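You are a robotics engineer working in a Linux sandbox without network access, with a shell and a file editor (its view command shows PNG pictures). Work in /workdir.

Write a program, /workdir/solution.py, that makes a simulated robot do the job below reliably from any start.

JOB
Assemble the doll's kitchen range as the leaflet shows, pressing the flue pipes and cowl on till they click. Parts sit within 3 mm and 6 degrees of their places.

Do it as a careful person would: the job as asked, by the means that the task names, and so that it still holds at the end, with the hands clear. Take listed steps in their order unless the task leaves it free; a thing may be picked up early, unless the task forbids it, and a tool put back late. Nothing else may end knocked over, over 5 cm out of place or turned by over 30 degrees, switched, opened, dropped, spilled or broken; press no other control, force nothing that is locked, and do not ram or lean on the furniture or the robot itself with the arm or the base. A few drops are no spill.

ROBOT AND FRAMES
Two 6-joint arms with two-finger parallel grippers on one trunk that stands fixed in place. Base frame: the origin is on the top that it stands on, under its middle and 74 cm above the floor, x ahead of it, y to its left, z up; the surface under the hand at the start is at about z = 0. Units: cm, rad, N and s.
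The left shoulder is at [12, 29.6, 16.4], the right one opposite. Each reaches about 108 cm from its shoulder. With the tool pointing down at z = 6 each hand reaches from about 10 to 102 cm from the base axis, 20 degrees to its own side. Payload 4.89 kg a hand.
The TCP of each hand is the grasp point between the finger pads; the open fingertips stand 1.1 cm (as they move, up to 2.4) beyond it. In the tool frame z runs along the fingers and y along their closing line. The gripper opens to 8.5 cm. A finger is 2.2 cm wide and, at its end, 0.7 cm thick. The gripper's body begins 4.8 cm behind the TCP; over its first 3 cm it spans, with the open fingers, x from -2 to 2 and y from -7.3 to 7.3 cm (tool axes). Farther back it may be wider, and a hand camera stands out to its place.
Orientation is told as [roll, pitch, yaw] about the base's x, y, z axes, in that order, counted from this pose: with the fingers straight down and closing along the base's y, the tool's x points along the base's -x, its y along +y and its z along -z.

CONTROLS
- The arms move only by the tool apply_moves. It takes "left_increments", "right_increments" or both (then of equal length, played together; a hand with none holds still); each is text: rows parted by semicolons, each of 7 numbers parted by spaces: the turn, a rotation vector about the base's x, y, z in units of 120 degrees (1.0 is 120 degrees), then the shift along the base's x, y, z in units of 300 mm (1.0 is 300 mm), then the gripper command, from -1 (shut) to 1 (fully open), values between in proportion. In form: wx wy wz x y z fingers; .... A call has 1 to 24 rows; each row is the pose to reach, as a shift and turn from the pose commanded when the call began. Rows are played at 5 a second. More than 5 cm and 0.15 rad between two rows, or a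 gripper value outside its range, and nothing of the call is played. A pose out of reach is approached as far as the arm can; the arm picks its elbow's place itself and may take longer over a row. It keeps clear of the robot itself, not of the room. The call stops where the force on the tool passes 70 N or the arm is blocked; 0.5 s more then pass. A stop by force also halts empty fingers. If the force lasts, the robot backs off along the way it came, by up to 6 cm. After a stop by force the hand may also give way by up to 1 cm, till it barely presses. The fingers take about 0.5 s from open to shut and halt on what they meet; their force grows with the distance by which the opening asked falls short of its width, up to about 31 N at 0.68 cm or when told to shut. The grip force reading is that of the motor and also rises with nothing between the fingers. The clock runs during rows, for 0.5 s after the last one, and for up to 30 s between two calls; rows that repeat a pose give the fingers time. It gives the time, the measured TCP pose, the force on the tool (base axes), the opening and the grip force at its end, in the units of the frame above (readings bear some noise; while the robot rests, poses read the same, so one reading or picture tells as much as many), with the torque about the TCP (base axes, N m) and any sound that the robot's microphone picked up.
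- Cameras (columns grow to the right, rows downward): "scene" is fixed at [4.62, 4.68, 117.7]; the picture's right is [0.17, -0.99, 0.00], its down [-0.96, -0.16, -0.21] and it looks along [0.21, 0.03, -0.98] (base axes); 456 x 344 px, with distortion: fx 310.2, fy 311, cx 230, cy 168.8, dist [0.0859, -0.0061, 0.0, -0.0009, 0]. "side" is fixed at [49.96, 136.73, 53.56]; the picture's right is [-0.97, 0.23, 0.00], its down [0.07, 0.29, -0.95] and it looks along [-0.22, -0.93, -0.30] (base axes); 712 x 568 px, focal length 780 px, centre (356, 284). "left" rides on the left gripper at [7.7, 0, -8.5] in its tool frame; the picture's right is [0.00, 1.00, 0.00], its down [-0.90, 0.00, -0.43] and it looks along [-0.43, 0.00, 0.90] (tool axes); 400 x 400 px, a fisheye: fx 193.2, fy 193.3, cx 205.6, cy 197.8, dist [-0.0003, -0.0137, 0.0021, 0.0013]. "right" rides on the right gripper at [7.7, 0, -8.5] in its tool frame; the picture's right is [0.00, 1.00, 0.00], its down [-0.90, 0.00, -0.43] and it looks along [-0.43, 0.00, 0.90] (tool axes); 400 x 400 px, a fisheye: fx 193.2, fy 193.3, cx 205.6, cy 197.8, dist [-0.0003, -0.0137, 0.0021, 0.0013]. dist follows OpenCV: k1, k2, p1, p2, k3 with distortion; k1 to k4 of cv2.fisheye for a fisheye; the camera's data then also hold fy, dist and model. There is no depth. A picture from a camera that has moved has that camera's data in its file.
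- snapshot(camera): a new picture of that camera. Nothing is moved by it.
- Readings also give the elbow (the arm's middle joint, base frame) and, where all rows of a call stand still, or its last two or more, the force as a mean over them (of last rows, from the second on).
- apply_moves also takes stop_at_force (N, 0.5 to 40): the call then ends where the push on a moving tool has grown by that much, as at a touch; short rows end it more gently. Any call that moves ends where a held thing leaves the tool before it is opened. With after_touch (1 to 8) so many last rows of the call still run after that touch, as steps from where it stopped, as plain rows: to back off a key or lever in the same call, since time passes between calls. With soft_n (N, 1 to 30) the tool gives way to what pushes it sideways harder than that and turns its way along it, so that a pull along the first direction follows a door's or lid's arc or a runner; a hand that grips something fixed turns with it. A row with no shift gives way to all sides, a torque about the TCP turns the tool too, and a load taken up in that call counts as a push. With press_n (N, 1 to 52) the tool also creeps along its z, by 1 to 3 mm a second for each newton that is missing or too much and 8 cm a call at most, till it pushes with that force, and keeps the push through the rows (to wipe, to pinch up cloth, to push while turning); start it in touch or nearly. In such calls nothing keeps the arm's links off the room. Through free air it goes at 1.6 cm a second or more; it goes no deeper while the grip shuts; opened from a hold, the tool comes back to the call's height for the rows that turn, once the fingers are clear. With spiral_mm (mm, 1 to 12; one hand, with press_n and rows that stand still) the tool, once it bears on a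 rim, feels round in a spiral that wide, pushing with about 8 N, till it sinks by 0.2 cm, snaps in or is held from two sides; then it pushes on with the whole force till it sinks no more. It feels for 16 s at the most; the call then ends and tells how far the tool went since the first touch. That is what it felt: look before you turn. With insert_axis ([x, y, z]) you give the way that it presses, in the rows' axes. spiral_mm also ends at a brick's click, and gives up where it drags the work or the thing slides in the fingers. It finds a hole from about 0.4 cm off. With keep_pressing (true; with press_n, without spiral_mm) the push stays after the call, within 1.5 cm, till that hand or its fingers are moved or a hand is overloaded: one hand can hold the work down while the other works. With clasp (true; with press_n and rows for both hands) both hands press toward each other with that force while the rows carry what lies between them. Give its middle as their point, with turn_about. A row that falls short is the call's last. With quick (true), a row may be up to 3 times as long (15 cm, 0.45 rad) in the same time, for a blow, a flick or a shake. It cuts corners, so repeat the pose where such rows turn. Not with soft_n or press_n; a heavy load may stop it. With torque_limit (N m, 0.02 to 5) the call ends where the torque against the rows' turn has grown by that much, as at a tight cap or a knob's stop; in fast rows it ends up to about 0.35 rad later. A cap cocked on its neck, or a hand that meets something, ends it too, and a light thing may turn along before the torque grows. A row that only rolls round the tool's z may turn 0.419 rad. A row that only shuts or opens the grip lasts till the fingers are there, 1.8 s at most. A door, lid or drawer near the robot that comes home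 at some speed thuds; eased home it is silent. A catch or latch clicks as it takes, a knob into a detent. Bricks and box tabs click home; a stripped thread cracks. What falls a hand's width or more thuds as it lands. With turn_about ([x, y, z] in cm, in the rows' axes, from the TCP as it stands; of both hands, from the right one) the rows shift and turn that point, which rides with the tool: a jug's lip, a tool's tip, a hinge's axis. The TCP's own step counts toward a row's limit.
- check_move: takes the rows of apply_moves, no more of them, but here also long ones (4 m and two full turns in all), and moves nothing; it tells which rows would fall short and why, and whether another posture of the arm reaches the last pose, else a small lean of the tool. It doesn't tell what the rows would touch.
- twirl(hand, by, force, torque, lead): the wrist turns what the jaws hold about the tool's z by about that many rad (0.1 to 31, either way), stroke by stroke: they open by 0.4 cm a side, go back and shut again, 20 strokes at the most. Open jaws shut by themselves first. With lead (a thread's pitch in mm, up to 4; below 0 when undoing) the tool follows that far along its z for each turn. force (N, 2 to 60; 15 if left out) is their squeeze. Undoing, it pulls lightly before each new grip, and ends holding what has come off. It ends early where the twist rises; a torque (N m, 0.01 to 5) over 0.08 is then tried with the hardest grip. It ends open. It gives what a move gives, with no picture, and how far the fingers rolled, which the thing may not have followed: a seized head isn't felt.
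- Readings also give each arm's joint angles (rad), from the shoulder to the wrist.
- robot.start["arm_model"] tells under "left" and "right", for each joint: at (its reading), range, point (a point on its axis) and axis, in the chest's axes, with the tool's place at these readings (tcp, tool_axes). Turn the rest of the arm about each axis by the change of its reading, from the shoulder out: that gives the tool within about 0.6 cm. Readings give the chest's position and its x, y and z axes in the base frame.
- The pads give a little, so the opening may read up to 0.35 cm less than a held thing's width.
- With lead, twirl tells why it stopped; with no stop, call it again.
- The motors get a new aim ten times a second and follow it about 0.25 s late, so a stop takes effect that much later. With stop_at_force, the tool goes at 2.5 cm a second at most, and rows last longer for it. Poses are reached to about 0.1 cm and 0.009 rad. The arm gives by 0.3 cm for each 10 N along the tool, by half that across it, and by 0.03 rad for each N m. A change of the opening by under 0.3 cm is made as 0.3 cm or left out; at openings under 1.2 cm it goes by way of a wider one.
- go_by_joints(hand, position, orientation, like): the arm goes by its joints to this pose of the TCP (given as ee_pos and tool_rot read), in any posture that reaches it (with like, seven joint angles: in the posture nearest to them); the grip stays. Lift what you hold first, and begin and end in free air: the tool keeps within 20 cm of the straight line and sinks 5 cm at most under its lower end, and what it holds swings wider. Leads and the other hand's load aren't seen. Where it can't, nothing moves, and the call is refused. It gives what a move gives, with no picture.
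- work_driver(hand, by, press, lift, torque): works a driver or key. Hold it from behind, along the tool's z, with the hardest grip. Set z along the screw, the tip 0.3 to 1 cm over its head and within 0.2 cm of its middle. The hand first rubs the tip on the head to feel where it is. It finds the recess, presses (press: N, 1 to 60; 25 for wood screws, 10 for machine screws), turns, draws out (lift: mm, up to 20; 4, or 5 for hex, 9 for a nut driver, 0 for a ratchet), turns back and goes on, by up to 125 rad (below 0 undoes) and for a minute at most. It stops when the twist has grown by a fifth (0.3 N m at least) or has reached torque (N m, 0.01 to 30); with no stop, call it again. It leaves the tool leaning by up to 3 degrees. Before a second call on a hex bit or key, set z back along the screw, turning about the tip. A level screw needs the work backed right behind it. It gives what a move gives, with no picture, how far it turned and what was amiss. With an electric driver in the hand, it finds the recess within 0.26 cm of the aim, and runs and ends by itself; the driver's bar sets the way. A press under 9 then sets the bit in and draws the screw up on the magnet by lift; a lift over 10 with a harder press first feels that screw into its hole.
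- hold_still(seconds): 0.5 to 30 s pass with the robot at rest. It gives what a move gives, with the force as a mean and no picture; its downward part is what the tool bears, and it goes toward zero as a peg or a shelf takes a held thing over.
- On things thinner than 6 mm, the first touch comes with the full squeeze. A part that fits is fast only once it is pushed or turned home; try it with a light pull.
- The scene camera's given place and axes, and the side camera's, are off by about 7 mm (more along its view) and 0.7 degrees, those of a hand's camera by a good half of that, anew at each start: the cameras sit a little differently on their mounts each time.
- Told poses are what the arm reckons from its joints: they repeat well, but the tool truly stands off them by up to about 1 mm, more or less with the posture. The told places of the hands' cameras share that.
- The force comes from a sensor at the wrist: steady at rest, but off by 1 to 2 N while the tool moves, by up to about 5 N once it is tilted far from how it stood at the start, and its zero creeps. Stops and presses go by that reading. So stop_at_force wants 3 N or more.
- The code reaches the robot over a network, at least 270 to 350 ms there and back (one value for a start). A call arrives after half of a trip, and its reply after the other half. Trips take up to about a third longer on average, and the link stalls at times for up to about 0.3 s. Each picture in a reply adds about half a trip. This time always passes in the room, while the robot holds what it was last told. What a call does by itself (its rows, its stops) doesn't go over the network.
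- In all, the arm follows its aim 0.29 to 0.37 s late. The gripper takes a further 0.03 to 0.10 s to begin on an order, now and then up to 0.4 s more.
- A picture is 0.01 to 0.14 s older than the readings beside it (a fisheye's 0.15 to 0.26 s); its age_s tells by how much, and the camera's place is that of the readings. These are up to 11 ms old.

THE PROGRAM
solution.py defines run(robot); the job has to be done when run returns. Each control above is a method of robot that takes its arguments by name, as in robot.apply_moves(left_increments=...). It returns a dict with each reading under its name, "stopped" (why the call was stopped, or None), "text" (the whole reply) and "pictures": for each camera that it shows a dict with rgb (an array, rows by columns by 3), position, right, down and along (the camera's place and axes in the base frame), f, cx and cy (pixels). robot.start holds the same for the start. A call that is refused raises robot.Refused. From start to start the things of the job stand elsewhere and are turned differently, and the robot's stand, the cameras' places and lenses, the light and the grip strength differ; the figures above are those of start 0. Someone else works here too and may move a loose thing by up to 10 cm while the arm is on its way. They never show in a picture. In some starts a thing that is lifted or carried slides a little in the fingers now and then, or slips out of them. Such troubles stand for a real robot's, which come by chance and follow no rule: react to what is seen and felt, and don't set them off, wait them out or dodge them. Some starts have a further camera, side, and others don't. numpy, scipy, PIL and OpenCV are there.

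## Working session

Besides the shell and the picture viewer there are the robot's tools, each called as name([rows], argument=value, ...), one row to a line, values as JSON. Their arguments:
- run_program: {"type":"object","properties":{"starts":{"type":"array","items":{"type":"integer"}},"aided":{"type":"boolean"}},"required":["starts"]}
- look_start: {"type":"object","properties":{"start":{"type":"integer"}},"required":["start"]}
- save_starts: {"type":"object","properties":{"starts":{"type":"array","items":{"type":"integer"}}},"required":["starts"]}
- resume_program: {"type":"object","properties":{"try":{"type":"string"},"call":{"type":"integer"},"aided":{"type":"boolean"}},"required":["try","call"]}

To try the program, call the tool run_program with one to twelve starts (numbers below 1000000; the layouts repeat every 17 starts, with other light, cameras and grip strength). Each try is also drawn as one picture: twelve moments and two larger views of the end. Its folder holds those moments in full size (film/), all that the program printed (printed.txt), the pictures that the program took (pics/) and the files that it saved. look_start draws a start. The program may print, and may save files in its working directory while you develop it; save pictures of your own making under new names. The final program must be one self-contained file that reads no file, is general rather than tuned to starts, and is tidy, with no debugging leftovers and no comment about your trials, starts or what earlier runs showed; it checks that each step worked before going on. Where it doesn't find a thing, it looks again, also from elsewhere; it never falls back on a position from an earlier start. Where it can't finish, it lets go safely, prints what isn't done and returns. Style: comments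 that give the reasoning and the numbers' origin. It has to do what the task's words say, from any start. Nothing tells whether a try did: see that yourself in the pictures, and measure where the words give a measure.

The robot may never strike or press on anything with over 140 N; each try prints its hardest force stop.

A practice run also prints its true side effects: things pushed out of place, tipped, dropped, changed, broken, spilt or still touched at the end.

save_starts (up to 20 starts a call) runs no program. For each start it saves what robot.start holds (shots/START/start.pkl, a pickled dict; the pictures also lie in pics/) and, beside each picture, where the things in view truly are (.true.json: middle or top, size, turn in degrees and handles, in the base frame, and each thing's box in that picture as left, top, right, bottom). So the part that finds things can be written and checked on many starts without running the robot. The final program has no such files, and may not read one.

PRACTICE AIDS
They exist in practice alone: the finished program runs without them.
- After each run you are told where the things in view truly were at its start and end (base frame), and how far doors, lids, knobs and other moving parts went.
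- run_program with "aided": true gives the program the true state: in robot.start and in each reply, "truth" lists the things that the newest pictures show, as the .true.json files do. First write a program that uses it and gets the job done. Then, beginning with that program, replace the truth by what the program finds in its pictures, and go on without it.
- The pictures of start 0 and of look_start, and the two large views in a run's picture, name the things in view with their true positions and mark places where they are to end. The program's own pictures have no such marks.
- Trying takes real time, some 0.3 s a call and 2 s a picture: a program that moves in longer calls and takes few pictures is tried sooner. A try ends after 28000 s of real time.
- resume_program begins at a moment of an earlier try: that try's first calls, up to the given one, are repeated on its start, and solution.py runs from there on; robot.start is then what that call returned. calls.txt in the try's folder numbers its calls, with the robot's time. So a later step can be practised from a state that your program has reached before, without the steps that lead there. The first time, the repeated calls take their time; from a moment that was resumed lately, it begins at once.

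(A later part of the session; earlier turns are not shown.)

```bash
cd /workdir; cat src/30_models.py src/40_robot.py
```

```text
# --------------------------------------------------------------------------
# The kit and the workplace, as measured in the hand cameras' pictures.
# The range's frame: origin under the middle of its body on the board's top,
# x to its back, y to the left (the fire box's side), z up.
# --------------------------------------------------------------------------

BOARD_TOP = 0.9
PLINTH, FLOOR, LEDGE, WALL_TOP, HOB_TOP = 1.13, 2.8, 4.6, 8.4, 9.0  # heights in the range
FIRE_Y, OVEN_Y, INSIDE_X, GROOVE_X = 3.7, -2.4, 0.24, -2.42  # middles in the range
HOB_X, HOLE_X, HOLE_Y, FLUE_X = -0.04, -0.75, 4.12, 1.96  # the hob's middle, its holes and its pin
PIN = 0.9  # length of the pins that take the flue's parts
FORWARD = about(Y, -90)  # takes z to the range's front


def range_shape():
    tall = (FLOOR, WALL_TOP)
    solids = [Box((-6.2, 4.35), (-9.05, 9.05), (0, PLINTH), "slate"),
              Box((-2.8, 2.8), (-6.2, 6.2), (2.4, FLOOR), "green"),
              Box((-4.2, -2.8), (1.75, 5.7), (2.4, FLOOR), "green"),  # apron
              Box((-2.8, -2.02), (1.5, 5.9), (4.35, LEDGE), "green"),  # sill
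              Box((2.5, 2.8), (-6.2, 6.2), tall, "green")]
    solids += [Box((-2.8, 2.8), ys, tall, "green") for ys in ((-6.2, -5.9), (1.1, 1.5), (5.9, 6.2))]
    for ys in ((-5.9, -5.5), (0.7, 1.1), (1.5, 1.9), (5.5, 5.9)):  # lips of the grooves
        solids += [Box(xs, ys, tall, "green") for xs in ((-2.8, -2.62), (-2.2, -2.02))]
    solids += [Box((-2.02, 2.5), ys, (FLOOR, LEDGE), "black") for ys in ((1.5, 1.9), (5.5, 5.9))]
    rim = pose([INSIDE_X, OVEN_Y, FLOOR])
    for s in (-1, 1):
        solids += [Box((1.25 * s, 1.65 * s), (-2.57, 2.57), (0, 0.3), "black", rim),
                   Box((-1.25, 1.25), (2.17 * s, 2.57 * s), (0, 0.3), "black", rim)]
    return Shape(solids, step=0.2)


RANGE = range_shape()
BOARD = Shape([Box((-7.7, 24.3), (-39, 39), (-BOARD_TOP, 0), "board")], step=1.0)
# Two slotted holders and two pegs are fixed on the board.
SLOT_DEPTH = 1.2


def holder(x, y, length, slot):
    """Four walls round a slot that is 0.36 wide."""
    return Shape([Box(xs, ys, (0, SLOT_DEPTH), "wood", pose([x, y, 0], about(Z, a))) for a in (0, 180)
                  for xs, ys in (((0.18, 0.79), (-length / 2, length / 2)), ((-0.18, 0.18), (slot / 2, length / 2)))])


HOLDERS = {holder(4.78, 23, 5.62, 4.42): 4.42, holder(12.28, 25, 8.2, 7): 7}  # with their slots' lengths
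FIXTURES = [*HOLDERS, *(Shape([Cone((0, 0.85), (0.42, 0.42), "wood", pose([4.8, y, 0]))]) for y in (-22.5, -29.5))]
# The leaflet leans back by 36 degrees behind the board; this is the room it may take.
LEAFLET = Shape([Box((0, 20), (-32, 27), (0, 34), "paper", pose([24.3, 0, -BOARD_TOP], about(Y, 36)))], step=4)
# In the base frame: the walls, the shelf over the table's back, and the feet of the mast and the arms.
ROOM = Shape([Box((72, 90), (-80, 100), (0, 120), "wall"), Box((-60, 90), (-80, -61.5), (0, 120), "wall"),
              Box((45, 90), (-80, 100), (68, 120), "wall")], step=20)
MAST = Shape([Cone((0, 4.8), (5.3, 5.3), "robot"), Cone((4.8, 9), (4.6, 3.4), "robot"),
              Box((-7, 7), (-2.8, 2.8), (8.5, 12), "robot")], step=0.5)
FEET = [Shape([Cone((0, 3), (8.3, 8.3), "robot", pose([6, y, 0]))], step=0.5) for y in (-42, 42)]


# Where a pinch's middle may lie on the pad, from its end and from its middle line, and what that costs.
BITES = ((0.8, 0, 0), (0.55, 0, 0.3), (0.55, 0.5, 0.6), (0.55, -0.5, 0.6), (0.3, 0, 1), (0.35, 0.75, 1.3), (0.35, -0.75, 1.3))


@dataclass(eq=False)
class Pinch:
    """Two opposite faces that the pads can take: their middle, the closing
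    line and the width. Round or sloping faces let the pads climb off."""
    point: tuple
    axis: np.ndarray
    width: float
    room: float = 1.0  # how much wider the jaws open on their way to it
    cost: float = 0.0
    short: float = 0.0  # the fingers are in the way for so much of the way in


@dataclass(eq=False)
class Part:
    name: str
    shape: Shape
    seat: tuple  # where the middle of its underside ends, in the range
    order: int  # in how many turns about its z it looks the same
    pinches: list
    travel: float  # the straight way in, from where it first comes close
    play: float  # how far it may be off to the side on that way
    wires: list = ()  # thin handles on a round body; only they tell how it is turned
    out: tuple = (0, 0, 1)  # the way in, reversed
    tipped: tuple = (0, 0)  # degrees and height at which it is let go, where no finger fits behind it
    clicks: bool = False
    push: tuple = None  # where the shut fingertips are when they push it home
    top: float = 0  # its height in the middle, if the fingertips can rub it into place
    host: str = None  # the part that it is centred on, if not the range

    def __post_init__(self):
        self.is_door = "door" in self.name
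        self.lead = 1.5 if self.out[2] else 0.6  # the hand waits so far before the way in
        self.turns = [pose(rotation=about(Z, 360 * i / self.order)) for i in range(self.order)]
        self.plain = replace(self, order=ROUND, wires=()) if self.wires else self
        if self.wires:
            self.shape = Shape(self.shape.solids + self.wires, self.shape.holes)

    def let_go(self, pinch):
        """The pose in the range at which the fingers leave it."""
        degrees, height = self.tipped
        at = turned(np.eye(4), about(Y, -degrees), self.shape.low * X)
        return shifted(at, np.add(self.seat, height * Z + pinch.short * np.array(self.out)))


ROUND = 24


def knob(at, scale):
    profile = [(0, 0.16), (0.43, 0.16), (0.43, 0.4), (0.9, 0.4), (1.03, 0.24)]
    return lathe(np.array(profile) * scale, "brass", pose(at, FORWARD))


def door(name, width, height, knob_y, seat):
    shape = Shape([Box((-0.15, 0.15), (-width / 2, width / 2), (0, height), "cream"),
                   *knob((-0.15, knob_y, height / 2), (0.95, 0.88))])
    pinches = [Pinch((-0.78, knob_y, height / 2), Y, 0.7, 1.2, 1.0, height - 1.3),  # face up: by its knob
               Pinch((0, 0.6 - width / 2, height / 2), Z, height),  # face down: by its ends, where the knob props it up
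               Pinch((0, 1.7 - width / 2, height / 2), Z, height, 0.7, 1.0),
               Pinch((0, 0, height - 0.3), X, 0.3, 1.4),  # upright: by its faces
               Pinch((0, -0.9, height - 0.4), X, 0.3, 1.4, 0.3, 0.5),  # on its side: by its faces, nearer to the upper corner
               Pinch((0, 0.45 - width / 2, height - 0.45), X, 0.3, 1.4, 1.5, 1.5)]
    return Part(name, shape, seat, 1, pinches, height, 0.06, push=(0, 0, height))


def pipe(name, length, paint, height, host):
    profile = [(0, 0.82), (0.52, 0.82), (0.52, 0.75), (length - 0.3, 0.75), (length - 0.3, 0.81), (length, 0.81)]
    shape = Shape(lathe(profile, paint) + pin(pose([0, 0, length])), [Cone((-0.003, 1), (0.55, 0.55), paint)])
    pinches = [Pinch((0, 0, z), Y, 1.5, 1.0, abs(z - 0.6 * length) / 3) for z in np.arange(length - 0.9, 0.8, -0.9)]
    return Part(name, shape, (FLUE_X, 0, height), ROUND, pinches, PIN, 0.12,
                clicks=True, push=(0, 0, length + PIN), host=host)


def pin(at):
    return lathe([(0, 0.5), (0.67, 0.5), (PIN, 0.37)], "silver", at)


def kit():
    bars = [Box((c - 0.2, c + 0.2), (-1.8, 1.8), (0, 0.3), "black", pose(rotation=about(Z, a)))
            for c in (-0.96, 0, 0.96) for a in (0, 90)]
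    walls = [Box((1.8, 2.1), (-2.1, 2.1), (0, 1.3), "black", pose(rotation=about(Z, a))) for a in range(0, 360, 90)]
    tin = [Box((-1, 1), (-1.5, 1.5), (1.37, 1.87), "loaf"), Box((-0.64, 0.64), (-1.87, 1.87), (1.37, 1.87), "loaf"),
           Box((-1.15, 1.15), (-2.07, 2.07), (0, 1.37), "silver")]
    pan = Shape([Box((0.2, 4.9), (-1.5, 1.5), (0, 0.2), "black"), Box((-0.27, 0), (-1.7, 1.7), (0, 1.75), "cream"),
                 *(Box(xs, (-1.5, 1.5), (0, 1.2), "black") for xs in ((0, 0.2), (4.9, 5.1))),
                 *(Box((0, 5.1), (1.5 * s, 1.7 * s), (0, 1.2), "black") for s in (-1, 1)),
                 *knob((-0.27, 0, 0.82), (1.32, 1.15))])
    hob = Shape([Box((-2.92, 2.92), (-6.62, 6.62), (0.47, 1.07), "black"), *pin(pose([FLUE_X - HOB_X, 0, 1.07])),
                 *(Box((-1.88, 2.44), (5.5 * s, 5.78 * s), (0, 0.47), "black") for s in (-1, 1))],
                [Cone((0.467, 1.073), (1.3, 1.3), "black", pose([HOLE_X - HOB_X, HOLE_Y * s, 0])) for s in (-1, 0, 1)])
    cowl = Shape(lathe([(0, 0.83), (1.2, 0.83), (1.2, 1.15), (1.38, 1.15), (2.08, 0.18)], "black"),
                 [Cone((-0.003, 1), (0.55, 0.55), "black")])
    pot = Shape(lathe([(0, 1.1), (0.4, 1.1), (0.4, 1.4), (0.6, 1.55), (2.6, 1.55)], "copper"),
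                [Cone((0.5, 2.603), (1.42, 1.42), "lining")])
    handle = np.array([(-0.39, 1.55, 2.19), (-0.39, 1.88, 2.19), (0.39, 1.88, 2.19), (0.39, 1.55, 2.19)])
    cover = lathe([(0, 1.08), (0.4, 1.08), (0.4, 1.55), (0.62, 1.55), (0.72, 0.37), (1.23, 0.37),
                   (1.23, 0.6), (2.0, 0.6), (2.15, 0.42)], "silver")
    lid = (lathe([(0, 1.2), (0.5, 1.2), (0.5, 1.55), (0.7, 1.55), (1.08, 0.3)], "copper")
           + lathe([(1.08, 0.3), (1.28, 0.3), (1.28, 0.49), (1.9, 0.49)], "black"))
    kettle = lathe([(0, 1.05), (0.35, 1.05), (0.35, 1.35), (0.85, 1.57), (1.73, 1.57), (2.33, 1.29), (2.75, 0.2)], "blue")
    spout = wire([(0, -1.55, 1.4), (0, -2.02, 1.82), (0, -2.19, 2.43)], 0.17, "blue")
    bow = wire([(0, 1.1 * np.cos(a), 2.4 + 1.51 * np.sin(a)) for a in np.linspace(0, np.pi, 7)], 0.14, "black")
    return [  # in the leaflet's order; within a step, the oven door and the pot go first, to have room for the fingers
        Part("grate", Shape(bars + walls), (INSIDE_X, FIRE_Y, LEDGE), 4,
             [Pinch((-1.95, 0, 1.0), X, 0.3, 1.0), Pinch((0, 0, 0.65), X, 4.2, 1.0, 2.0)], 3.8, 0.1, top=0.3),
        Part("loaf tin", Shape(tin), (INSIDE_X, OVEN_Y, FLOOR), 2,
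             [Pinch((0, 0, 1.15), X, 2.3), Pinch((0, 0, 0.9), Y, 4.14, 1.0, 1.0)], 6.0, 0.1, tipped=(20, 0.03), top=2.1),
        Part("coal", Shape(lathe([(0, 1.6), (0.88, 1.6), (1.44, 1.13), (1.68, 0.8)], "coal")),
             (INSIDE_X, FIRE_Y, LEDGE + 0.3), ROUND, [Pinch((0, 0, 0.8), X, 3.17)], 3.0, 0.2, tipped=(25, 0.9), top=1.7),
        Part("ash pan", pan, (-2.8, FIRE_Y, FLOOR), 1,
             [Pinch((0, 0, 1.0), Y, 3.44, short=2.0), *(Pinch((x, 0, 0.9), Y, 3.44, 0.9, 0.5, 5.1) for x in (2.2, 3.8)),
              *(Pinch((2.5, y, 0.95), Y, 0.2, 1.1, 1.0, 5.1) for y in (-1.6, 1.6))],
             5.1, 0.1, out=(-1, 0, 0), push=(-2.7, 0, 0.45)),
        door("oven door", 6.87, 5.56, -2.32, (GROOVE_X, OVEN_Y, FLOOR)),
        door("fire door", 4.26, 3.78, -1.08, (GROOVE_X, FIRE_Y, LEDGE)),
        Part("hob", hob, (HOB_X, 0, WALL_TOP - 0.47), 1, [Pinch((0, 0, 0.85), X, 5.8)], 0.5, 0.1),
        pipe("long pipe", 5.2, "black", HOB_TOP, "hob"),
        pipe("brass pipe", 2.8, "brass", HOB_TOP + 5.2, "long pipe"),
        Part("cowl", cowl, (FLUE_X, 0, HOB_TOP + 8), ROUND, [Pinch((0, 0, 1.28), Y, 2.28)], PIN, 0.12,
             clicks=True, push=(0, 0, 2.08), host="brass pipe"),
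        Part("pot", pot, (HOLE_X, 0, HOB_TOP - 0.4), 2,
             [Pinch((0, 0, 1.9), about(Z, a) @ X, 3.1, 1.5 if abs(a) > 40 else 1.0, 0.3 * bool(a % 90)) for a in range(-60, 91, 30)],
             0.5, 0.15, wire(handle, 0.06, "brass") + wire(handle * [1, -1, 1], 0.06, "brass"), host="hob"),
        Part("cover", Shape(cover), (HOLE_X, HOLE_Y, HOB_TOP - 0.4), ROUND,
             [Pinch((0, 0, 1.65), Y, 1.2), Pinch((0, 0, 0.5), Y, 3.1, 1.0, 2.0)], 0.5, 0.15, host="hob"),
        Part("kettle", Shape(kettle), (HOLE_X, -HOLE_Y, HOB_TOP - 0.4), 1,
             [*(Pinch((0, 0, 1.4), about(Z, a) @ X, 3.15, 1.0, abs(a) / 100) for a in (0, -30, 30)), Pinch((0, 0, 3.85), X, 0.4, 1.4, 2.5)],
             0.5, 0.15, spout + bow, host="hob"),
        Part("lid", Shape(lid), (HOLE_X, 0, HOB_TOP + 1.7), ROUND,
             [Pinch((0, 0, 1.62), Y, 0.98), Pinch((0, 0, 0.6), Y, 3.1, 1.0, 2.0)], 0.5, 0.12, host="pot"),
    ]


# --------------------------------------------------------------------------
# The robot: its hands, its arms and the calls that move them.
# --------------------------------------------------------------------------

class Trouble(Exception):
    """A step went wrong in a way that a new look and a new try may mend."""


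class Stuck(Trouble):
    """No step was found, so that a new try is likely to end the same way."""


WIDE = 8.52  # the jaws' full opening
MOUNT = pose([7.68, 0, -8.45], np.array([[0, 1, 0], [-0.9028, 0, -0.43], [-0.43, 0, 0.9028]]).T)


def finger_tip(opening):
    """How far the fingertips stand beyond the TCP: they swing on links of 5.75 cm."""
    return np.sqrt(5.749 ** 2 - (opening / 2 - 0.57) ** 2) - 3.3


def finger_links(opening):
    """The three links behind the finger on the +y side, as ends in (y, z), and their half width in x."""
    h, joint = opening / 2, finger_tip(opening) - 4.45
    elbow = (h + 2.35, joint - 0.35)
    return [((h + 1.3, joint + 0.25), elbow, 1.3), ((1.27, -7.8), (h + 0.75, joint), 1.95),
            ((h + 2.5, joint - 0.65), (5.5 + 0.17 * h, -6.35 - 0.55 * h), 1.3)]


@lru_cache(maxsize=None)
def hand_shape(opening):
    """The hand in its tool frame. The steps on a finger's back were found by touch."""
    solids = [Box((-2, 2), (-3.6, 3.6), (-7.8, -4.8), "robot"), Cone((-16, -7.8), (4.2, 4.2), "robot"),
              Box((-5.6, -3), (-2, 2), (-11, -7), "robot"), Box((-1.4, 1.4), (-1.4, 1.4), (-2.7, -0.1), "robot", MOUNT)]
    for side in (np.eye(4), pose(rotation=about(Z, 180))):
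        tip = side @ pose([0, opening / 2, finger_tip(opening)])
        solids += [Box((-1.1, 1.1), (0, 0.68), (-3.75, 0), "robot", tip),
                   Box((-0.75, 0.75), (0.68, 1.08), (-3.9, -0.55), "robot", tip),
                   Box((-0.75, 0.75), (1.08, 1.38), (-3.9, -0.85), "robot", tip)]
        for a, b, half in finger_links(opening):
            a, b = np.array([0, *a]), np.array([0, *b])
            solids.append(Box((-half, half), (-0.55, 0.55), (-0.45, np.linalg.norm(b - a) + 0.45), "robot",
                              side @ pose(a, about(X, np.degrees(np.arctan2(a[1] - b[1], b[2] - a[2]))))))
    return Shape(solids, step=0.25)


def beads(a, b, count, radius):
    """A row of balls, each as x, y, z and radius."""
    share = np.linspace(0, 1, count)[:, None]
    return np.column_stack([np.asarray(a) * (1 - share) + np.asarray(b) * share, np.full(count, radius)])


def moved_balls(a, balls):
    return np.column_stack([apply(a, balls[:, :3]), balls[:, 3]])


@lru_cache(maxsize=None)
def hand_balls(opening):
    """A rougher and slightly larger hand, for ways through the air."""
    h, tip = opening / 2, finger_tip(opening)
    balls = [beads((0, 0, -8.5), (0, 0, -14), 3, 4.0), beads((-4.3, 0, -8), (-4.3, 0, -10), 2, 2.0),
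             beads((8.2, 0, -9.6), (5.5, 0, -10.8), 2, 2.1)]
    for s, x in itertools.product((-1, 1), (-0.55, 0.55)):
        balls.append(beads((x, s * (h + 0.55), tip - 0.55), (x, s * (h + 0.7), tip - 3.3), 4, 0.8))
        balls += [beads((2 * x, s * a[0], a[1]), (2 * x, s * b[0], b[1]), 3, 0.9) for a, b, _ in finger_links(opening)]
    return np.vstack(balls)


def ball_gaps(a, b):
    """Least gap between balls a (..., n, 4) and balls b (..., m, 4)."""
    squares = sum((a[..., :, None, i] - b[..., None, :, i]) ** 2 for i in range(3))
    return (np.sqrt(squares) - a[..., :, None, 3] - b[..., None, :, 3]).min(axis=(-1, -2))


# The camera mast as the controller keeps clear of it, found with check_move.
POLE = np.vstack([beads((0, 0, 1), (0, 0, 7), 3, 3.8), beads((0, 0, 9), (-15, 0, 82), 26, 2.2)])


class Kinematics:
    """Closed-form kinematics of one arm, in the posture that it starts in.
    The lengths are those between the axes of robot.start["arm_model"]."""

    UPPER, FORE, OFFSET, WRIST, TOOL, SHOULDER = 42.5, 39.2, 13.4, 10.0, 24.2, 13.8

    def __init__(self, name, start):
        model = start["arm_model"][name]
        self.side = 1.0 if name == "right" else -1.0
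        self.base = np.array(start["chest position"]) + model["point"][0]
        self.limits = np.delete(np.array(model["range"]), 2, axis=0)
        self.limits[2, 0], self.limits[4] = 0.3, (0.35, np.pi - 0.35)  # away from the stretched elbow and wrist

    def bearings(self, heading):
        cosine, sine = np.cos(heading), np.sin(heading)
        return np.array([cosine, sine, 0]), self.side * np.array([-sine, cosine, 0])

    def chain(self, q):
        ahead, across = self.bearings(self.side * q[0])

        def leaning(a):
            return np.sin(a) * ahead + np.cos(a) * Z

        elbow = self.base + self.UPPER * leaning(q[1])
        wrist = elbow + self.FORE * leaning(q[1] + q[2])
        link = leaning(q[1] + q[2] - q[3] + np.pi / 2)
        z = np.sin(q[4]) * leaning(q[1] + q[2] - q[3] + np.pi) + np.cos(q[4]) * across
        x = turn(self.side * q[5] * z) @ -link
        position = wrist + self.OFFSET * across + self.WRIST * link + self.TOOL * z
        return pose(position, np.column_stack([x, cross(z, x), z])), across, elbow, wrist, link

    def forward(self, q):
        return self.chain(q)[0]

    def balls(self, q):
        """The arm as balls: 0-2 the foot, 3-14 the shoulder and
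        upper arm, 15-27 the elbow and forearm, 28-38 the wrist."""
        tool, across, elbow, wrist, link = self.chain(q)
        base, z, second = self.base, tool[:3, 2], wrist + self.OFFSET * across
        third = second + self.WRIST * link
        return np.vstack([
            beads(base - 14 * Z, base + 2 * Z, 3, 6.7), beads(base + 4 * across, base + 15.8 * across, 3, 6.0),
            beads(base + self.SHOULDER * across, elbow + self.SHOULDER * across, 9, 5.3),
            beads(elbow + 2 * across, elbow + 15 * across, 3, 5.9), beads(elbow, wrist, 10, 4.3),
            beads(wrist - 2 * across, second - across, 4, 4.4), beads(second - link, third, 3, 4.6),
            beads(third - 2 * z, third + 9 * z, 4, 4.2)])

    def solve(self, tool, margin=0.05):
        """The joint angles of a pose, or None where it is out of reach."""
        s, z = self.side, tool[:3, 2]
        third = tool[:3, 3] - self.TOOL * z - self.base
        radius = np.hypot(third[0], third[1])
        if radius < self.OFFSET + 2:
            return None
        heading = np.arctan2(third[1], third[0]) - s * np.arcsin(self.OFFSET / radius)
        ahead, across = self.bearings(heading)
        link = s * unit(cross(z, across))
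        wrist = third - self.WRIST * link
        out, up = wrist @ ahead, wrist[2]
        cosine = (out ** 2 + up ** 2 - self.UPPER ** 2 - self.FORE ** 2) / (2 * self.UPPER * self.FORE)
        if abs(cosine) > 0.995:
            return None
        bend = np.arccos(cosine)
        lean = np.arctan2(out, up) - np.arctan2(self.FORE * np.sin(bend), self.UPPER + self.FORE * cosine)
        pitch = lean + bend + np.pi / 2 - np.arctan2(link @ ahead, link[2])
        pitch = (pitch - self.limits[3, 0]) % (2 * np.pi) + self.limits[3, 0]
        roll = s * np.arctan2(cross(-link, tool[:3, 0]) @ z, -link @ tool[:3, 0])
        q = np.array([s * heading, lean, bend, pitch, np.arccos(np.clip(z @ across, -1, 1)), roll])
        return q if np.all((q > self.limits[:, 0] + margin) & (q < self.limits[:, 1] - margin)) else None


def straight(a, b, step):
    """Rows from one pose to another, at most a step and 6 degrees apart."""
    distance, degrees = gap(a, b)
    count = int(max(1, np.ceil(distance / step), np.ceil(degrees / 6)))
    return [between(a, b, i / count) for i in range(1, count + 1)]


class Arm:
    # Where an arm waits while the other works: the left turns its shoulder
    # away from the parts; the right has the wall beside it and can't.
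    PARKED = {"left": (-2.6, -0.2, 1.6, 1.4, np.pi / 2, 0), "right": (-0.55, -0.3, 1.9, 1.6, np.pi / 2, 0)}

    def __init__(self, robot, name):
        self.robot, self.name = robot, name
        self.kinematics = Kinematics(name, robot.start)
        self.read(robot.start)
        self.parked = self.kinematics.forward(self.PARKED[name])
        self.parked_balls = self.balls(self.parked, WIDE)[:39]
        self.mount = MOUNT  # the camera on the tool, until it is calibrated
        self.aim = self.tool  # the commanded pose, which the rows count from
        self.opening = WIDE  # as commanded
        self.load = None  # the part in the jaws and its pose in the tool frame
        self.clicks = 0  # how many have been heard
        self.other = None

    def read(self, reply):
        rotation = Rotation.from_euler("xyz", reply[self.name + "_tool_rot"]).as_matrix() @ DOWN
        self.tool = pose(reply[self.name + "_ee_pos"], rotation)
        self.joints = np.delete(reply[self.name + "_joint angles"], 2)  # the third reading is no joint
        self.width = reply[self.name + "_width"]
        self.force = np.array(reply[self.name + "_ft_force"])

    def balls(self, tool, opening):
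        q = self.kinematics.solve(tool, margin=-0.1)
        return np.vstack([self.kinematics.balls(self.joints if q is None else q), moved_balls(tool, hand_balls(round(opening, 1)))])

    def waiting(self):
        """The room that this arm takes while the other moves. It is parked then, unless it holds a part."""
        if self.load is None:
            return self.parked_balls
        shape, at = self.load[0].shape, self.tool @ self.load[1]
        return np.vstack([self.balls(self.tool, self.width), (*apply(at, shape.centre), shape.radius - 1)])

    def self_clearance(self, balls):
        """Room that is left before the controller would hold the arm back, for balls
        (..., n, 4) of arm and hand. The margins are those that check_move shows."""
        moving, hand = balls[..., 6:, :], balls[..., 39:, :]
        return np.min([ball_gaps(moving, self.other.waiting()) - 3.0, ball_gaps(moving, POLE) - 0.8,
                       ball_gaps(balls[..., 32:, :], balls[..., :15, :]) - 3.2,
                       ball_gaps(hand, balls[..., 18:27, :]) - 2.5], axis=0)

    def turns(self, rows):
        """The rows' rotation vectors. Beyond half a turn they go on growing, so that they don't jump."""
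        vectors = [np.zeros(3)]
        for row in rows:
            vector = turn_vector(row[:3, :3] @ self.aim[:3, :3].T)
            vectors.append(min(vector, vector - 2 * np.pi * unit(vector), key=lambda v: np.linalg.norm(v - vectors[-1])))
        return vectors[1:]

    def call(self, control, rows, **options):
        numbers = [[*vector / np.radians(120), *(row[:3, 3] - self.aim[:3, 3]) / 30, 2 * self.opening / WIDE - 1]
                   for row, vector in zip(rows, self.turns(rows))]
        options[self.name + "_increments"] = "; ".join(" ".join(f"{value:.5f}" for value in row) for row in numbers)
        try:
            return control(**options)
        except self.robot.Refused as refusal:
            raise Trouble(f"a move was refused: {refusal}") from refusal

    def can_play(self, rows):
        """Asks the controller, whose idea of the robot's own room is not quite that of the balls.
        Near a full turn a rotation vector's direction is unsteady, so the asking ends at 4.5 rad."""
        count = np.argmax(np.append(np.linalg.norm(self.turns(rows), axis=1) > 4.5, True))
        return "fall short" not in self.call(self.robot.check_move, rows[:count][::-(count // 24 + 1)][::-1])["text"]

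    def play(self, rows, **options):
        """Moves the tool through poses. Tells whether a touch stopped it."""
        for first in range(0, len(rows), 24):
            chunk = rows[first:first + 24]
            reply = self.call(self.robot.apply_moves, chunk, **options)
            self.read(reply)
            self.clicks += "snap" in reply["text"] or "click" in reply["text"]
            stopped, short = reply["stopped"], "out of reach" in reply["text"]
            self.aim = self.tool if stopped or short else chunk[-1]
            if stopped and "stop_at_force" in options and "force on the tool changed" in stopped:
                return True
            if stopped or short and gap(self.tool, chunk[-1])[0] > 0.3:
                raise Trouble(stopped or f"the {self.name} arm fell short")
        return False

    def line(self, target, step=1.5):
        """Goes straight to a pose; a last row at rest lets the arm catch up."""
        return self.play(straight(self.aim, target, step) + [target])

    def home_in(self, target, lead):
        """Comes to a pose over the last stretch `lead`. The joints stick and leave the tool up
        to 0.5 mm and 0.4 degrees off, so it moves on in steps, each aimed off by what was missing."""
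        self.line(shifted(target, -lead))
        for share in (1, 2 / 3, 1 / 3):
            missing = twist(self.tool, shifted(target, -share * lead), np.zeros(3))
            self.play([twisted(shifted(self.aim, lead / 3), 0.7 * missing, np.zeros(3))] * 2)
            trace(missing)

    def feel(self, direction, distance, force=4, slow=(0, 0.6)):
        """Moves until it touches, and tells whether it did. A stop comes 0.3 s late, so on
        the first and last stretch that are to be slow, rows of 1 mm keep the overshoot at 5 N."""
        stops = [0.0]
        while stops[-1] < distance:
            stops.append(min(distance, stops[-1] + (0.1 if not slow[0] <= stops[-1] <= distance - slow[1] - 0.4 else 0.4)))
        return self.play([shifted(self.aim, direction * stop) for stop in stops[1:] + stops[-1:]], stop_at_force=force)

    def set_jaws(self, opening):
        self.opening = float(np.clip(opening, 0, WIDE))
        self.play([self.aim] * 2)
```

```bash
cd /workdir; cat src/50_space.py; cat dev/ed.py dev/off.py dev/show.py dev/build.sh dev/brief.sh
```

```text
# --------------------------------------------------------------------------
# Free space. An obstacle is a shape with its pose in the base frame.
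# --------------------------------------------------------------------------

TABLE = Shape([Box((-10, 74), (-60, 75), (-5, 0), "table")], step=20)
CRUISE = 5.3  # above the tallest loose part, wherever someone may have put it
OPEN = 1.5  # the arm lags and cuts corners, so it needs this much room on long ways
AT_EASE = np.array([0.1, 1.7, 1.8, np.pi / 2])  # the four middle joints of an arm that is drawn in and points down


def distances(obstacles, points, reach):
    """Distance from points (n, 3) to the nearest obstacle, as far as a reach."""
    result = np.full(len(points), float(reach))
    for shape, at in obstacles:
        local = (points - at[:3, 3]) @ at[:3, :3]
        near = np.all((local > shape.low - reach) & (local < shape.high + reach), axis=1)
        if near.any():
            result[near] = np.minimum(result[near], shape.distance(local[near]))
    return result


def ball_clearance(obstacles, balls):
    """Least gap to the obstacles, for balls (..., n, 4)."""
    flat = balls.reshape(-1, 4)
    return (distances(obstacles, flat[:, :3], 8) - flat[:, 3]).reshape(balls.shape[:-1]).min(axis=-1)


def gaps(obstacles, shape, at, reach):
    """A shape's gaps to the obstacles within a reach. Solids first meet with an
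    edge of one of them, so the edges of each are tried against the other."""
    skin, centre = apply(at, shape.skin), apply(at, shape.centre)
    for other, place in obstacles:
        local = apply(inverse(place), centre)
        if np.linalg.norm(local - np.clip(local, other.low, other.high)) < shape.radius + reach:
            yield distances([(other, place)], skin, reach).min()
            yield distances([(shape, at)], apply(place, other.skin), reach).min()


def room(obstacles, shape, at, reach):
    return min(gaps(obstacles, shape, at, reach), default=reach)


def is_clear(obstacles, shape, at, margin):
    return all(each >= margin for each in gaps(obstacles, shape, at, margin + 0.01))


def can_stand(arm, tool, opening, obstacles):
    """Whether the arm reaches a pose, a centimetre clear of the robot and with its links clear of the room."""
    if arm.kinematics.solve(tool) is None:
        return False
    balls = arm.balls(tool, opening)
    return arm.self_clearance(balls) > 1 and ball_clearance(obstacles, balls[6:39]) > OPEN


def clearances(arm, poses, obstacles):
    """For each pose, the room that is left above CRUISE, beyond OPEN and to the robot itself."""
    own = np.array([arm.balls(p, arm.width) for p in poses])
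    balls = own
    if arm.load:
        part, held = arm.load
        points = apply(held, part.shape.skin[::max(1, len(part.shape.skin) // 40)])
        load = np.column_stack([points, np.full(len(points), 0.3)])
        balls = np.concatenate([own, [moved_balls(p, load) for p in poses]], axis=1)
    return np.column_stack([(balls[:, 39:, 2] - balls[:, 39:, 3]).min(axis=1) - CRUISE,
                            ball_clearance(obstacles, balls[:, 6:]) - OPEN, arm.self_clearance(own)])


def exits(arm, tool, obstacles):
    """Poses in the open that the hand and its load reach from a pose on a straight line, the
    steepest first. Their room may not shrink on it, and has to grow after a slot's depth."""
    shapes = [(hand_shape(round(arm.width, 1)), np.eye(4))] + ([(arm.load[0].plain.shape, arm.load[1])] if arm.load else [])

    def tightest(at):
        return min(room(obstacles, shape, at @ held, 0.8) for shape, held in shapes)

    def follow(way):
        lost = 0
        for distance in (0.4, 0.8, 1.3, *range(2, 15)):
            at = shifted(tool, distance * way)
            here = tightest(at)
            if arm.kinematics.solve(at, 0) is None or here < min(0.5, first + 0.15 * max(0, distance - 1.5)) - 0.06:
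                return []
            *spare, own = clearances(arm, [at], obstacles)[0]
            lost += 0.8 - here + 0.1 * max(0, 2 - own) + 0.02
            if min(spare) >= 0:
                return [(lost, at)]
        return []

    if clearances(arm, [tool], obstacles)[0, :2].min() > -0.1:
        yield tool
    first = tightest(tool)
    for slant in (0, 30, 60, 90):
        found = [end for bearing in range(0, 360, 45 if slant else 360) for end in follow(about(Z, bearing) @ about(Y, slant) @ Z)]
        yield from (at for _, at in sorted(found, key=lambda end: end[0]))


def leg(arm, a, b):
    """Closely spaced poses from a to b: straight if only the height differs, else by the joints."""
    qa, qb = arm.kinematics.solve(a, -0.1), arm.kinematics.solve(b, -0.1)
    if qa is None or qb is None:
        return None
    distance, degrees = gap(a, b)
    if degrees < 0.1 and np.linalg.norm(a[:2, 3] - b[:2, 3]) < 0.01:
        return [a] + straight(a, b, 0.7)
    count = int(max(distance / 0.7, np.abs(qb - qa).max() / 0.03, abs(qb[0] - qa[0]) / 0.015)) + 2
    return [a] + [arm.kinematics.forward(q) for q in np.linspace(qa, qb, count)[1:-1]] + [b]


def rows_along(poses):
    """Rows within the limits of apply_moves, shorter towards both ends of a leg."""
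    rows, last = [], poses[0]
    for here, following in zip(poses[1:], poses[2:]):
        to_end = min(gap(here, end)[0] + gap(here, end)[1] / 6 for end in (poses[0], poses[-1]))
        distance, degrees = gap(last, following)
        if distance > min(4.4, 1.8 + 0.7 * to_end) or degrees > 8.2:
            rows.append(here)
            last = here
    return rows + [poses[-1]]


def detours(kinematics, start, end, is_free):
    """Stops on the way between two poses. Trees of random steps grow from both until
    they see each other. They tend to where there is most room."""
    random, ends = np.random.default_rng(0), [kinematics.solve(p, -0.1) for p in (start, end)]
    trees = [[(q, [p])] for q, p in zip(ends, (start, end)) if q is not None]
    for side in (0, 1) * 200 if len(trees) == 2 else ():
        aim = ends[side] + random.uniform() ** 3 * (ends[1 - side] - ends[side])
        aim[1:5] += random.uniform() * (AT_EASE - aim[1:5])
        aim += random.normal(0, 0.3, 6)
        q, way = min(trees[side], key=lambda node: np.linalg.norm(node[0] - aim))
        stop = kinematics.forward(q + random.uniform(0.2, 1) * (aim - q))
        q = kinematics.solve(stop)
        if q is not None and stop[2, 2] < -0.3 and is_free(way[-1], stop):
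            trees[side].append((q, way + [stop]))
            rest = min(trees[1 - side], key=lambda node: np.linalg.norm(node[0] - q))[1]
            if is_free(stop, rest[-1]):
                stops = (way + [stop] + rest[::-1])[::1 - 2 * side]
                for i in range(len(stops) - 2, 0, -1):
                    if is_free(stops[i - 1], stops[i + 1]):
                        del stops[i]
                yield stops


def open_ways(arm, start, end, obstacles):
    """Rows from one pose in the open to another: over the lowest height that is free, else by a detour.
    They stay in the open, and a centimetre from the controller's limit unless the ends are nearer."""
    least = np.min([*clearances(arm, [start, end], obstacles), (0, 0, 1)], axis=0) - 0.2

    def is_free(a, b):
        poses = leg(arm, a, b)
        return poses is not None and all(
            all(arm.kinematics.solve(p, 0) is not None for p in some) and np.all(clearances(arm, some, obstacles) > least)
            for some in (poses[-2::-8], poses[1::2]))

    heights = min(start[2, 3], end[2, 3]) + np.array([0, 3, 6, 10, 14, 19])
    arches = ([start, *(shifted(p, Z * (height - p[2, 3])) for p in (start, end) if height > p[2, 3] + 0.01), end] for height in heights)
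    for stops in itertools.chain((stops for stops in arches if all(map(is_free, stops, stops[1:]))),
                                 detours(arm.kinematics, start, end, is_free)):
        yield [row for a, b in zip(stops, stops[1:]) for row in rows_along(leg(arm, a, b))] + [end]


def ways_to(arm, target, obstacles):
    """Rows from the open, where the hand is, to a pose that may lie in a tight place."""
    for gate in itertools.islice(exits(arm, target, obstacles), 4):
        for rows in itertools.islice(open_ways(arm, arm.aim, gate, obstacles), 4):
            yield rows if gate is target else rows + straight(gate, target, 1.0) + [target]


def viewpoints(arm, point, distance, toward, obstacles):
    """Poses from which the hand's camera sees a point, unhidden and above the
    fingers in its picture. Those from the given direction and near the hand come first."""
    options = []
    hiding = [thing for thing in obstacles if distances([thing], point[None], 2)[0] > 1.5]
    slants = [np.eye(3)] + [about(Z, a) @ about(Y, b) for b in (15, 30, 45) for a in range(0, 360, 45)]
    for slant, roll, farther in itertools.product(slants, range(0, 360, 30), (0, 5, 12)):
        axes = swing(Z, toward) @ slant @ about(Z, roll) @ DOWN
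        eye = point - (distance + farther) * axes[:, 2]
        tool = pose(eye - axes @ arm.mount[:3, 3], axes)
        joints = arm.kinematics.solve(tool, 0.1) if axes[2, 2] < -0.45 else None
        if joints is not None:
            cost = angle(-axes[:, 2], toward) / 10 + farther / 3 + 0.5 * np.abs(joints - arm.joints).sum()
            options.append((cost, eye, tool))
    for _, eye, tool in sorted(options, key=lambda option: option[0]):
        if not can_stand(arm, tool, WIDE, obstacles):
            continue
        balls = arm.balls(tool, arm.width)
        sight = beads(point + 2.5 * unit(eye - point), eye, 16, 0.7)
        if (arm.self_clearance(balls) > 1.5 and ball_clearance(obstacles, balls[39:]) > OPEN and ball_clearance(hiding, sight) > 0
                and ball_gaps(sight, np.vstack([balls[:28], arm.other.waiting()[:39], POLE[3:]])) > 0.5):
            yield tool


def sub(f,a,b,n=1):
    s=open(f).read(); assert s.count(a)>=1,(f,a); assert n==0 or s.count(a)==n,(f,a,s.count(a)); open(f,'w').write(s.replace(a,b))
def span(f,a,b,new):
    s=open(f).read(); i=s.index(a); j=s.index(b,i) if b else len(s); open(f,'w').write(s[:i]+new+s[j:])
MO,R,S,W,G,F,P,J=['src/%s.py'%n for n in '30_models 40_robot 50_space 55_world 60_sight 65_find 70_plan 80_job'.split()]
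# offline helpers: rebuild Picture objects from saved shots
import pickle,glob,time,sys,os
DEBUG=False
def trace(*a): pass
def note(*a):
    if DEBUG: print(*a)
for f in sorted(glob.glob('/workdir/src/*.py')): exec(compile(open(f).read(),f,'exec'))
from vw import load,sheet
from lay import SH
np.set_printoptions(suppress=True,linewidth=220,precision=3)
RUNS=[d[14:] for d in sorted(glob.glob('/workdir/runs/00[89]_*'))]
NAME={'fire grate':'grate','glowing coal heap':'coal','loaf tin':'loaf tin','ash pan':'ash pan','fire door panel':'fire door','oven door panel':'oven door','hob plate':'hob','hotplate cover':'cover','stew pot':'pot','stew pot lid':'lid','tiny kettle':'kettle','long flue pipe':'long pipe','brass flue pipe':'brass pipe','flue cowl':'cowl'}
class Fake:
    def __init__(s): s.start=pickle.load(open('/workdir/shots/0/start.pkl','rb'))
    def snapshot(s,camera): return dict(pictures={camera:s.d})
def arms():
    r=Fake(); L,R=Arm(r,'left'),Arm(r,'right'); L.other,R.other=R,L; return dict(left=L,right=R)
def pic(A,d):
    a=A[d['hand']]; a.robot.d=d; a.tool=d['tool']; a.width=d['width']; a.other.tool=a.other.parked; p=Picture(a); p.d=d; return p
def pics(run,A,tags):
    return [pic(A,d) for d in load(run) if d['tag'].split(':')[0] in tags]
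def draw(p,shape,at,things=(),size=300,gam=.7,pad=10,box=None):
    P,st,strong=p.outline(shape,at,list(things)); uv=p.pixels(P); al=p.pixels(apply(at,shape.skin))
    lo,hi=(al.min(0)-pad,al.max(0)+pad) if box is None else np.array(box,float); c=(lo+hi)/2; z=size/(hi-lo).max()
    M=np.array([[z,0,size/2-z*c[0]],[0,z,size/2-z*c[1]]])
    im=cv2.warpAffine((255*(p.d['rgb']/255.)**gam).astype(np.uint8),M,(size,size),flags=cv2.INTER_CUBIC)
    for q,s in zip(uv@M[:,:2].T+M[:,2],strong): cv2.circle(im,(int(q[0]*4),int(q[1]*4)),3,(255,0,0) if s else (255,255,0),-1,cv2.LINE_AA,2)
    return im
K=kit(); PARTS={p.name:p for p in K}; TRUE={v:k for k,v in NAME.items()}
def shot(run,i,A=None,cache={}):
    if run not in cache: cache[run]=load(run)
    d=cache[run][i]; A=A or arms()
    if 'rgb' not in d: d['rgb']=cv2.imdecode(d['png'],1)
    A[d['hand']].mount=d['mount']; p=pic(A,d); W=World(); W.range=d['range']; W.board=d.get('board',W.range)
    W.loose={PARTS[n]:a for n,a in d['loose'].items()}; W.fitted={PARTS[n]:a for n,a in d['fitted'].items()}
    p.W=W; p.load=d['load'] and (PARTS[d['load'][0]],d['tool']@d['load'][1]); return p
# show.py run:index[:part] ... -> /tmp/a.png, crops with the believed pose drawn
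exec(open('dev/off.py').read())
ims=[]; size=int(os.environ.get('S',300)); cols=int(os.environ.get('C',4))
for a in sys.argv[1:]:
    r,i,*n=a.split(':'); r=[d[14:] for d in glob.glob('/workdir/runs/%03d_start%s'%tuple([int(r.split('/')[0]),r.split('/')[1]]))][0]
    for j in i.split(','):
        p=shot(r,int(j)); W=p.W
        if n and n[0]=='all': ims.append(cv2.resize((255*(p.d['rgb']/255.)**.7).astype(np.uint8),(size,size),interpolation=cv2.INTER_CUBIC)); continue
        part=PARTS[n[0]] if n else p.load[0]
        at=p.load[1] if p.load and p.load[0] is part else W.loose[part] if part in W.loose else W.range@W.fitted.get(part,pose(part.seat))
        im=draw(p,part.shape,at,W.things(part.shape),size=size,pad=int(os.environ.get('P',20))); cv2.putText(im,j,(3,14),0,.5,(0,255,0),1); ims.append(im)
        t=p.d['truth'].get(TRUE[part.name]); print(r,j,p.d['tag'],t and (t['centre'],t['yaw'],t['tilt']))
sheet(ims,cols,'/tmp/a.png')
#!/bin/sh
# usage: build.sh [extra files]: concatenates src/*.py (+ extras) into solution.py
cd /workdir; cat src/*.py "$@" > solution.py; python3 -m py_compile solution.py
#!/bin/bash
# brief.sh run/start [from] [to] : compact log
f=$(ls runs/$(printf %03d ${1%/*})_start${1#*/}/log.txt)
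awk -v a=${2:-0} -v b=${3:-99999} '$1>=a && $1<=b' $f | grep -Ev "${X:-TRUTH held|c[0-9]+ (load|range|host|hover|down|calibrated) }" | sed -E 's/\[[^]]*\]//g' | cut -c1-${W:-110}
```

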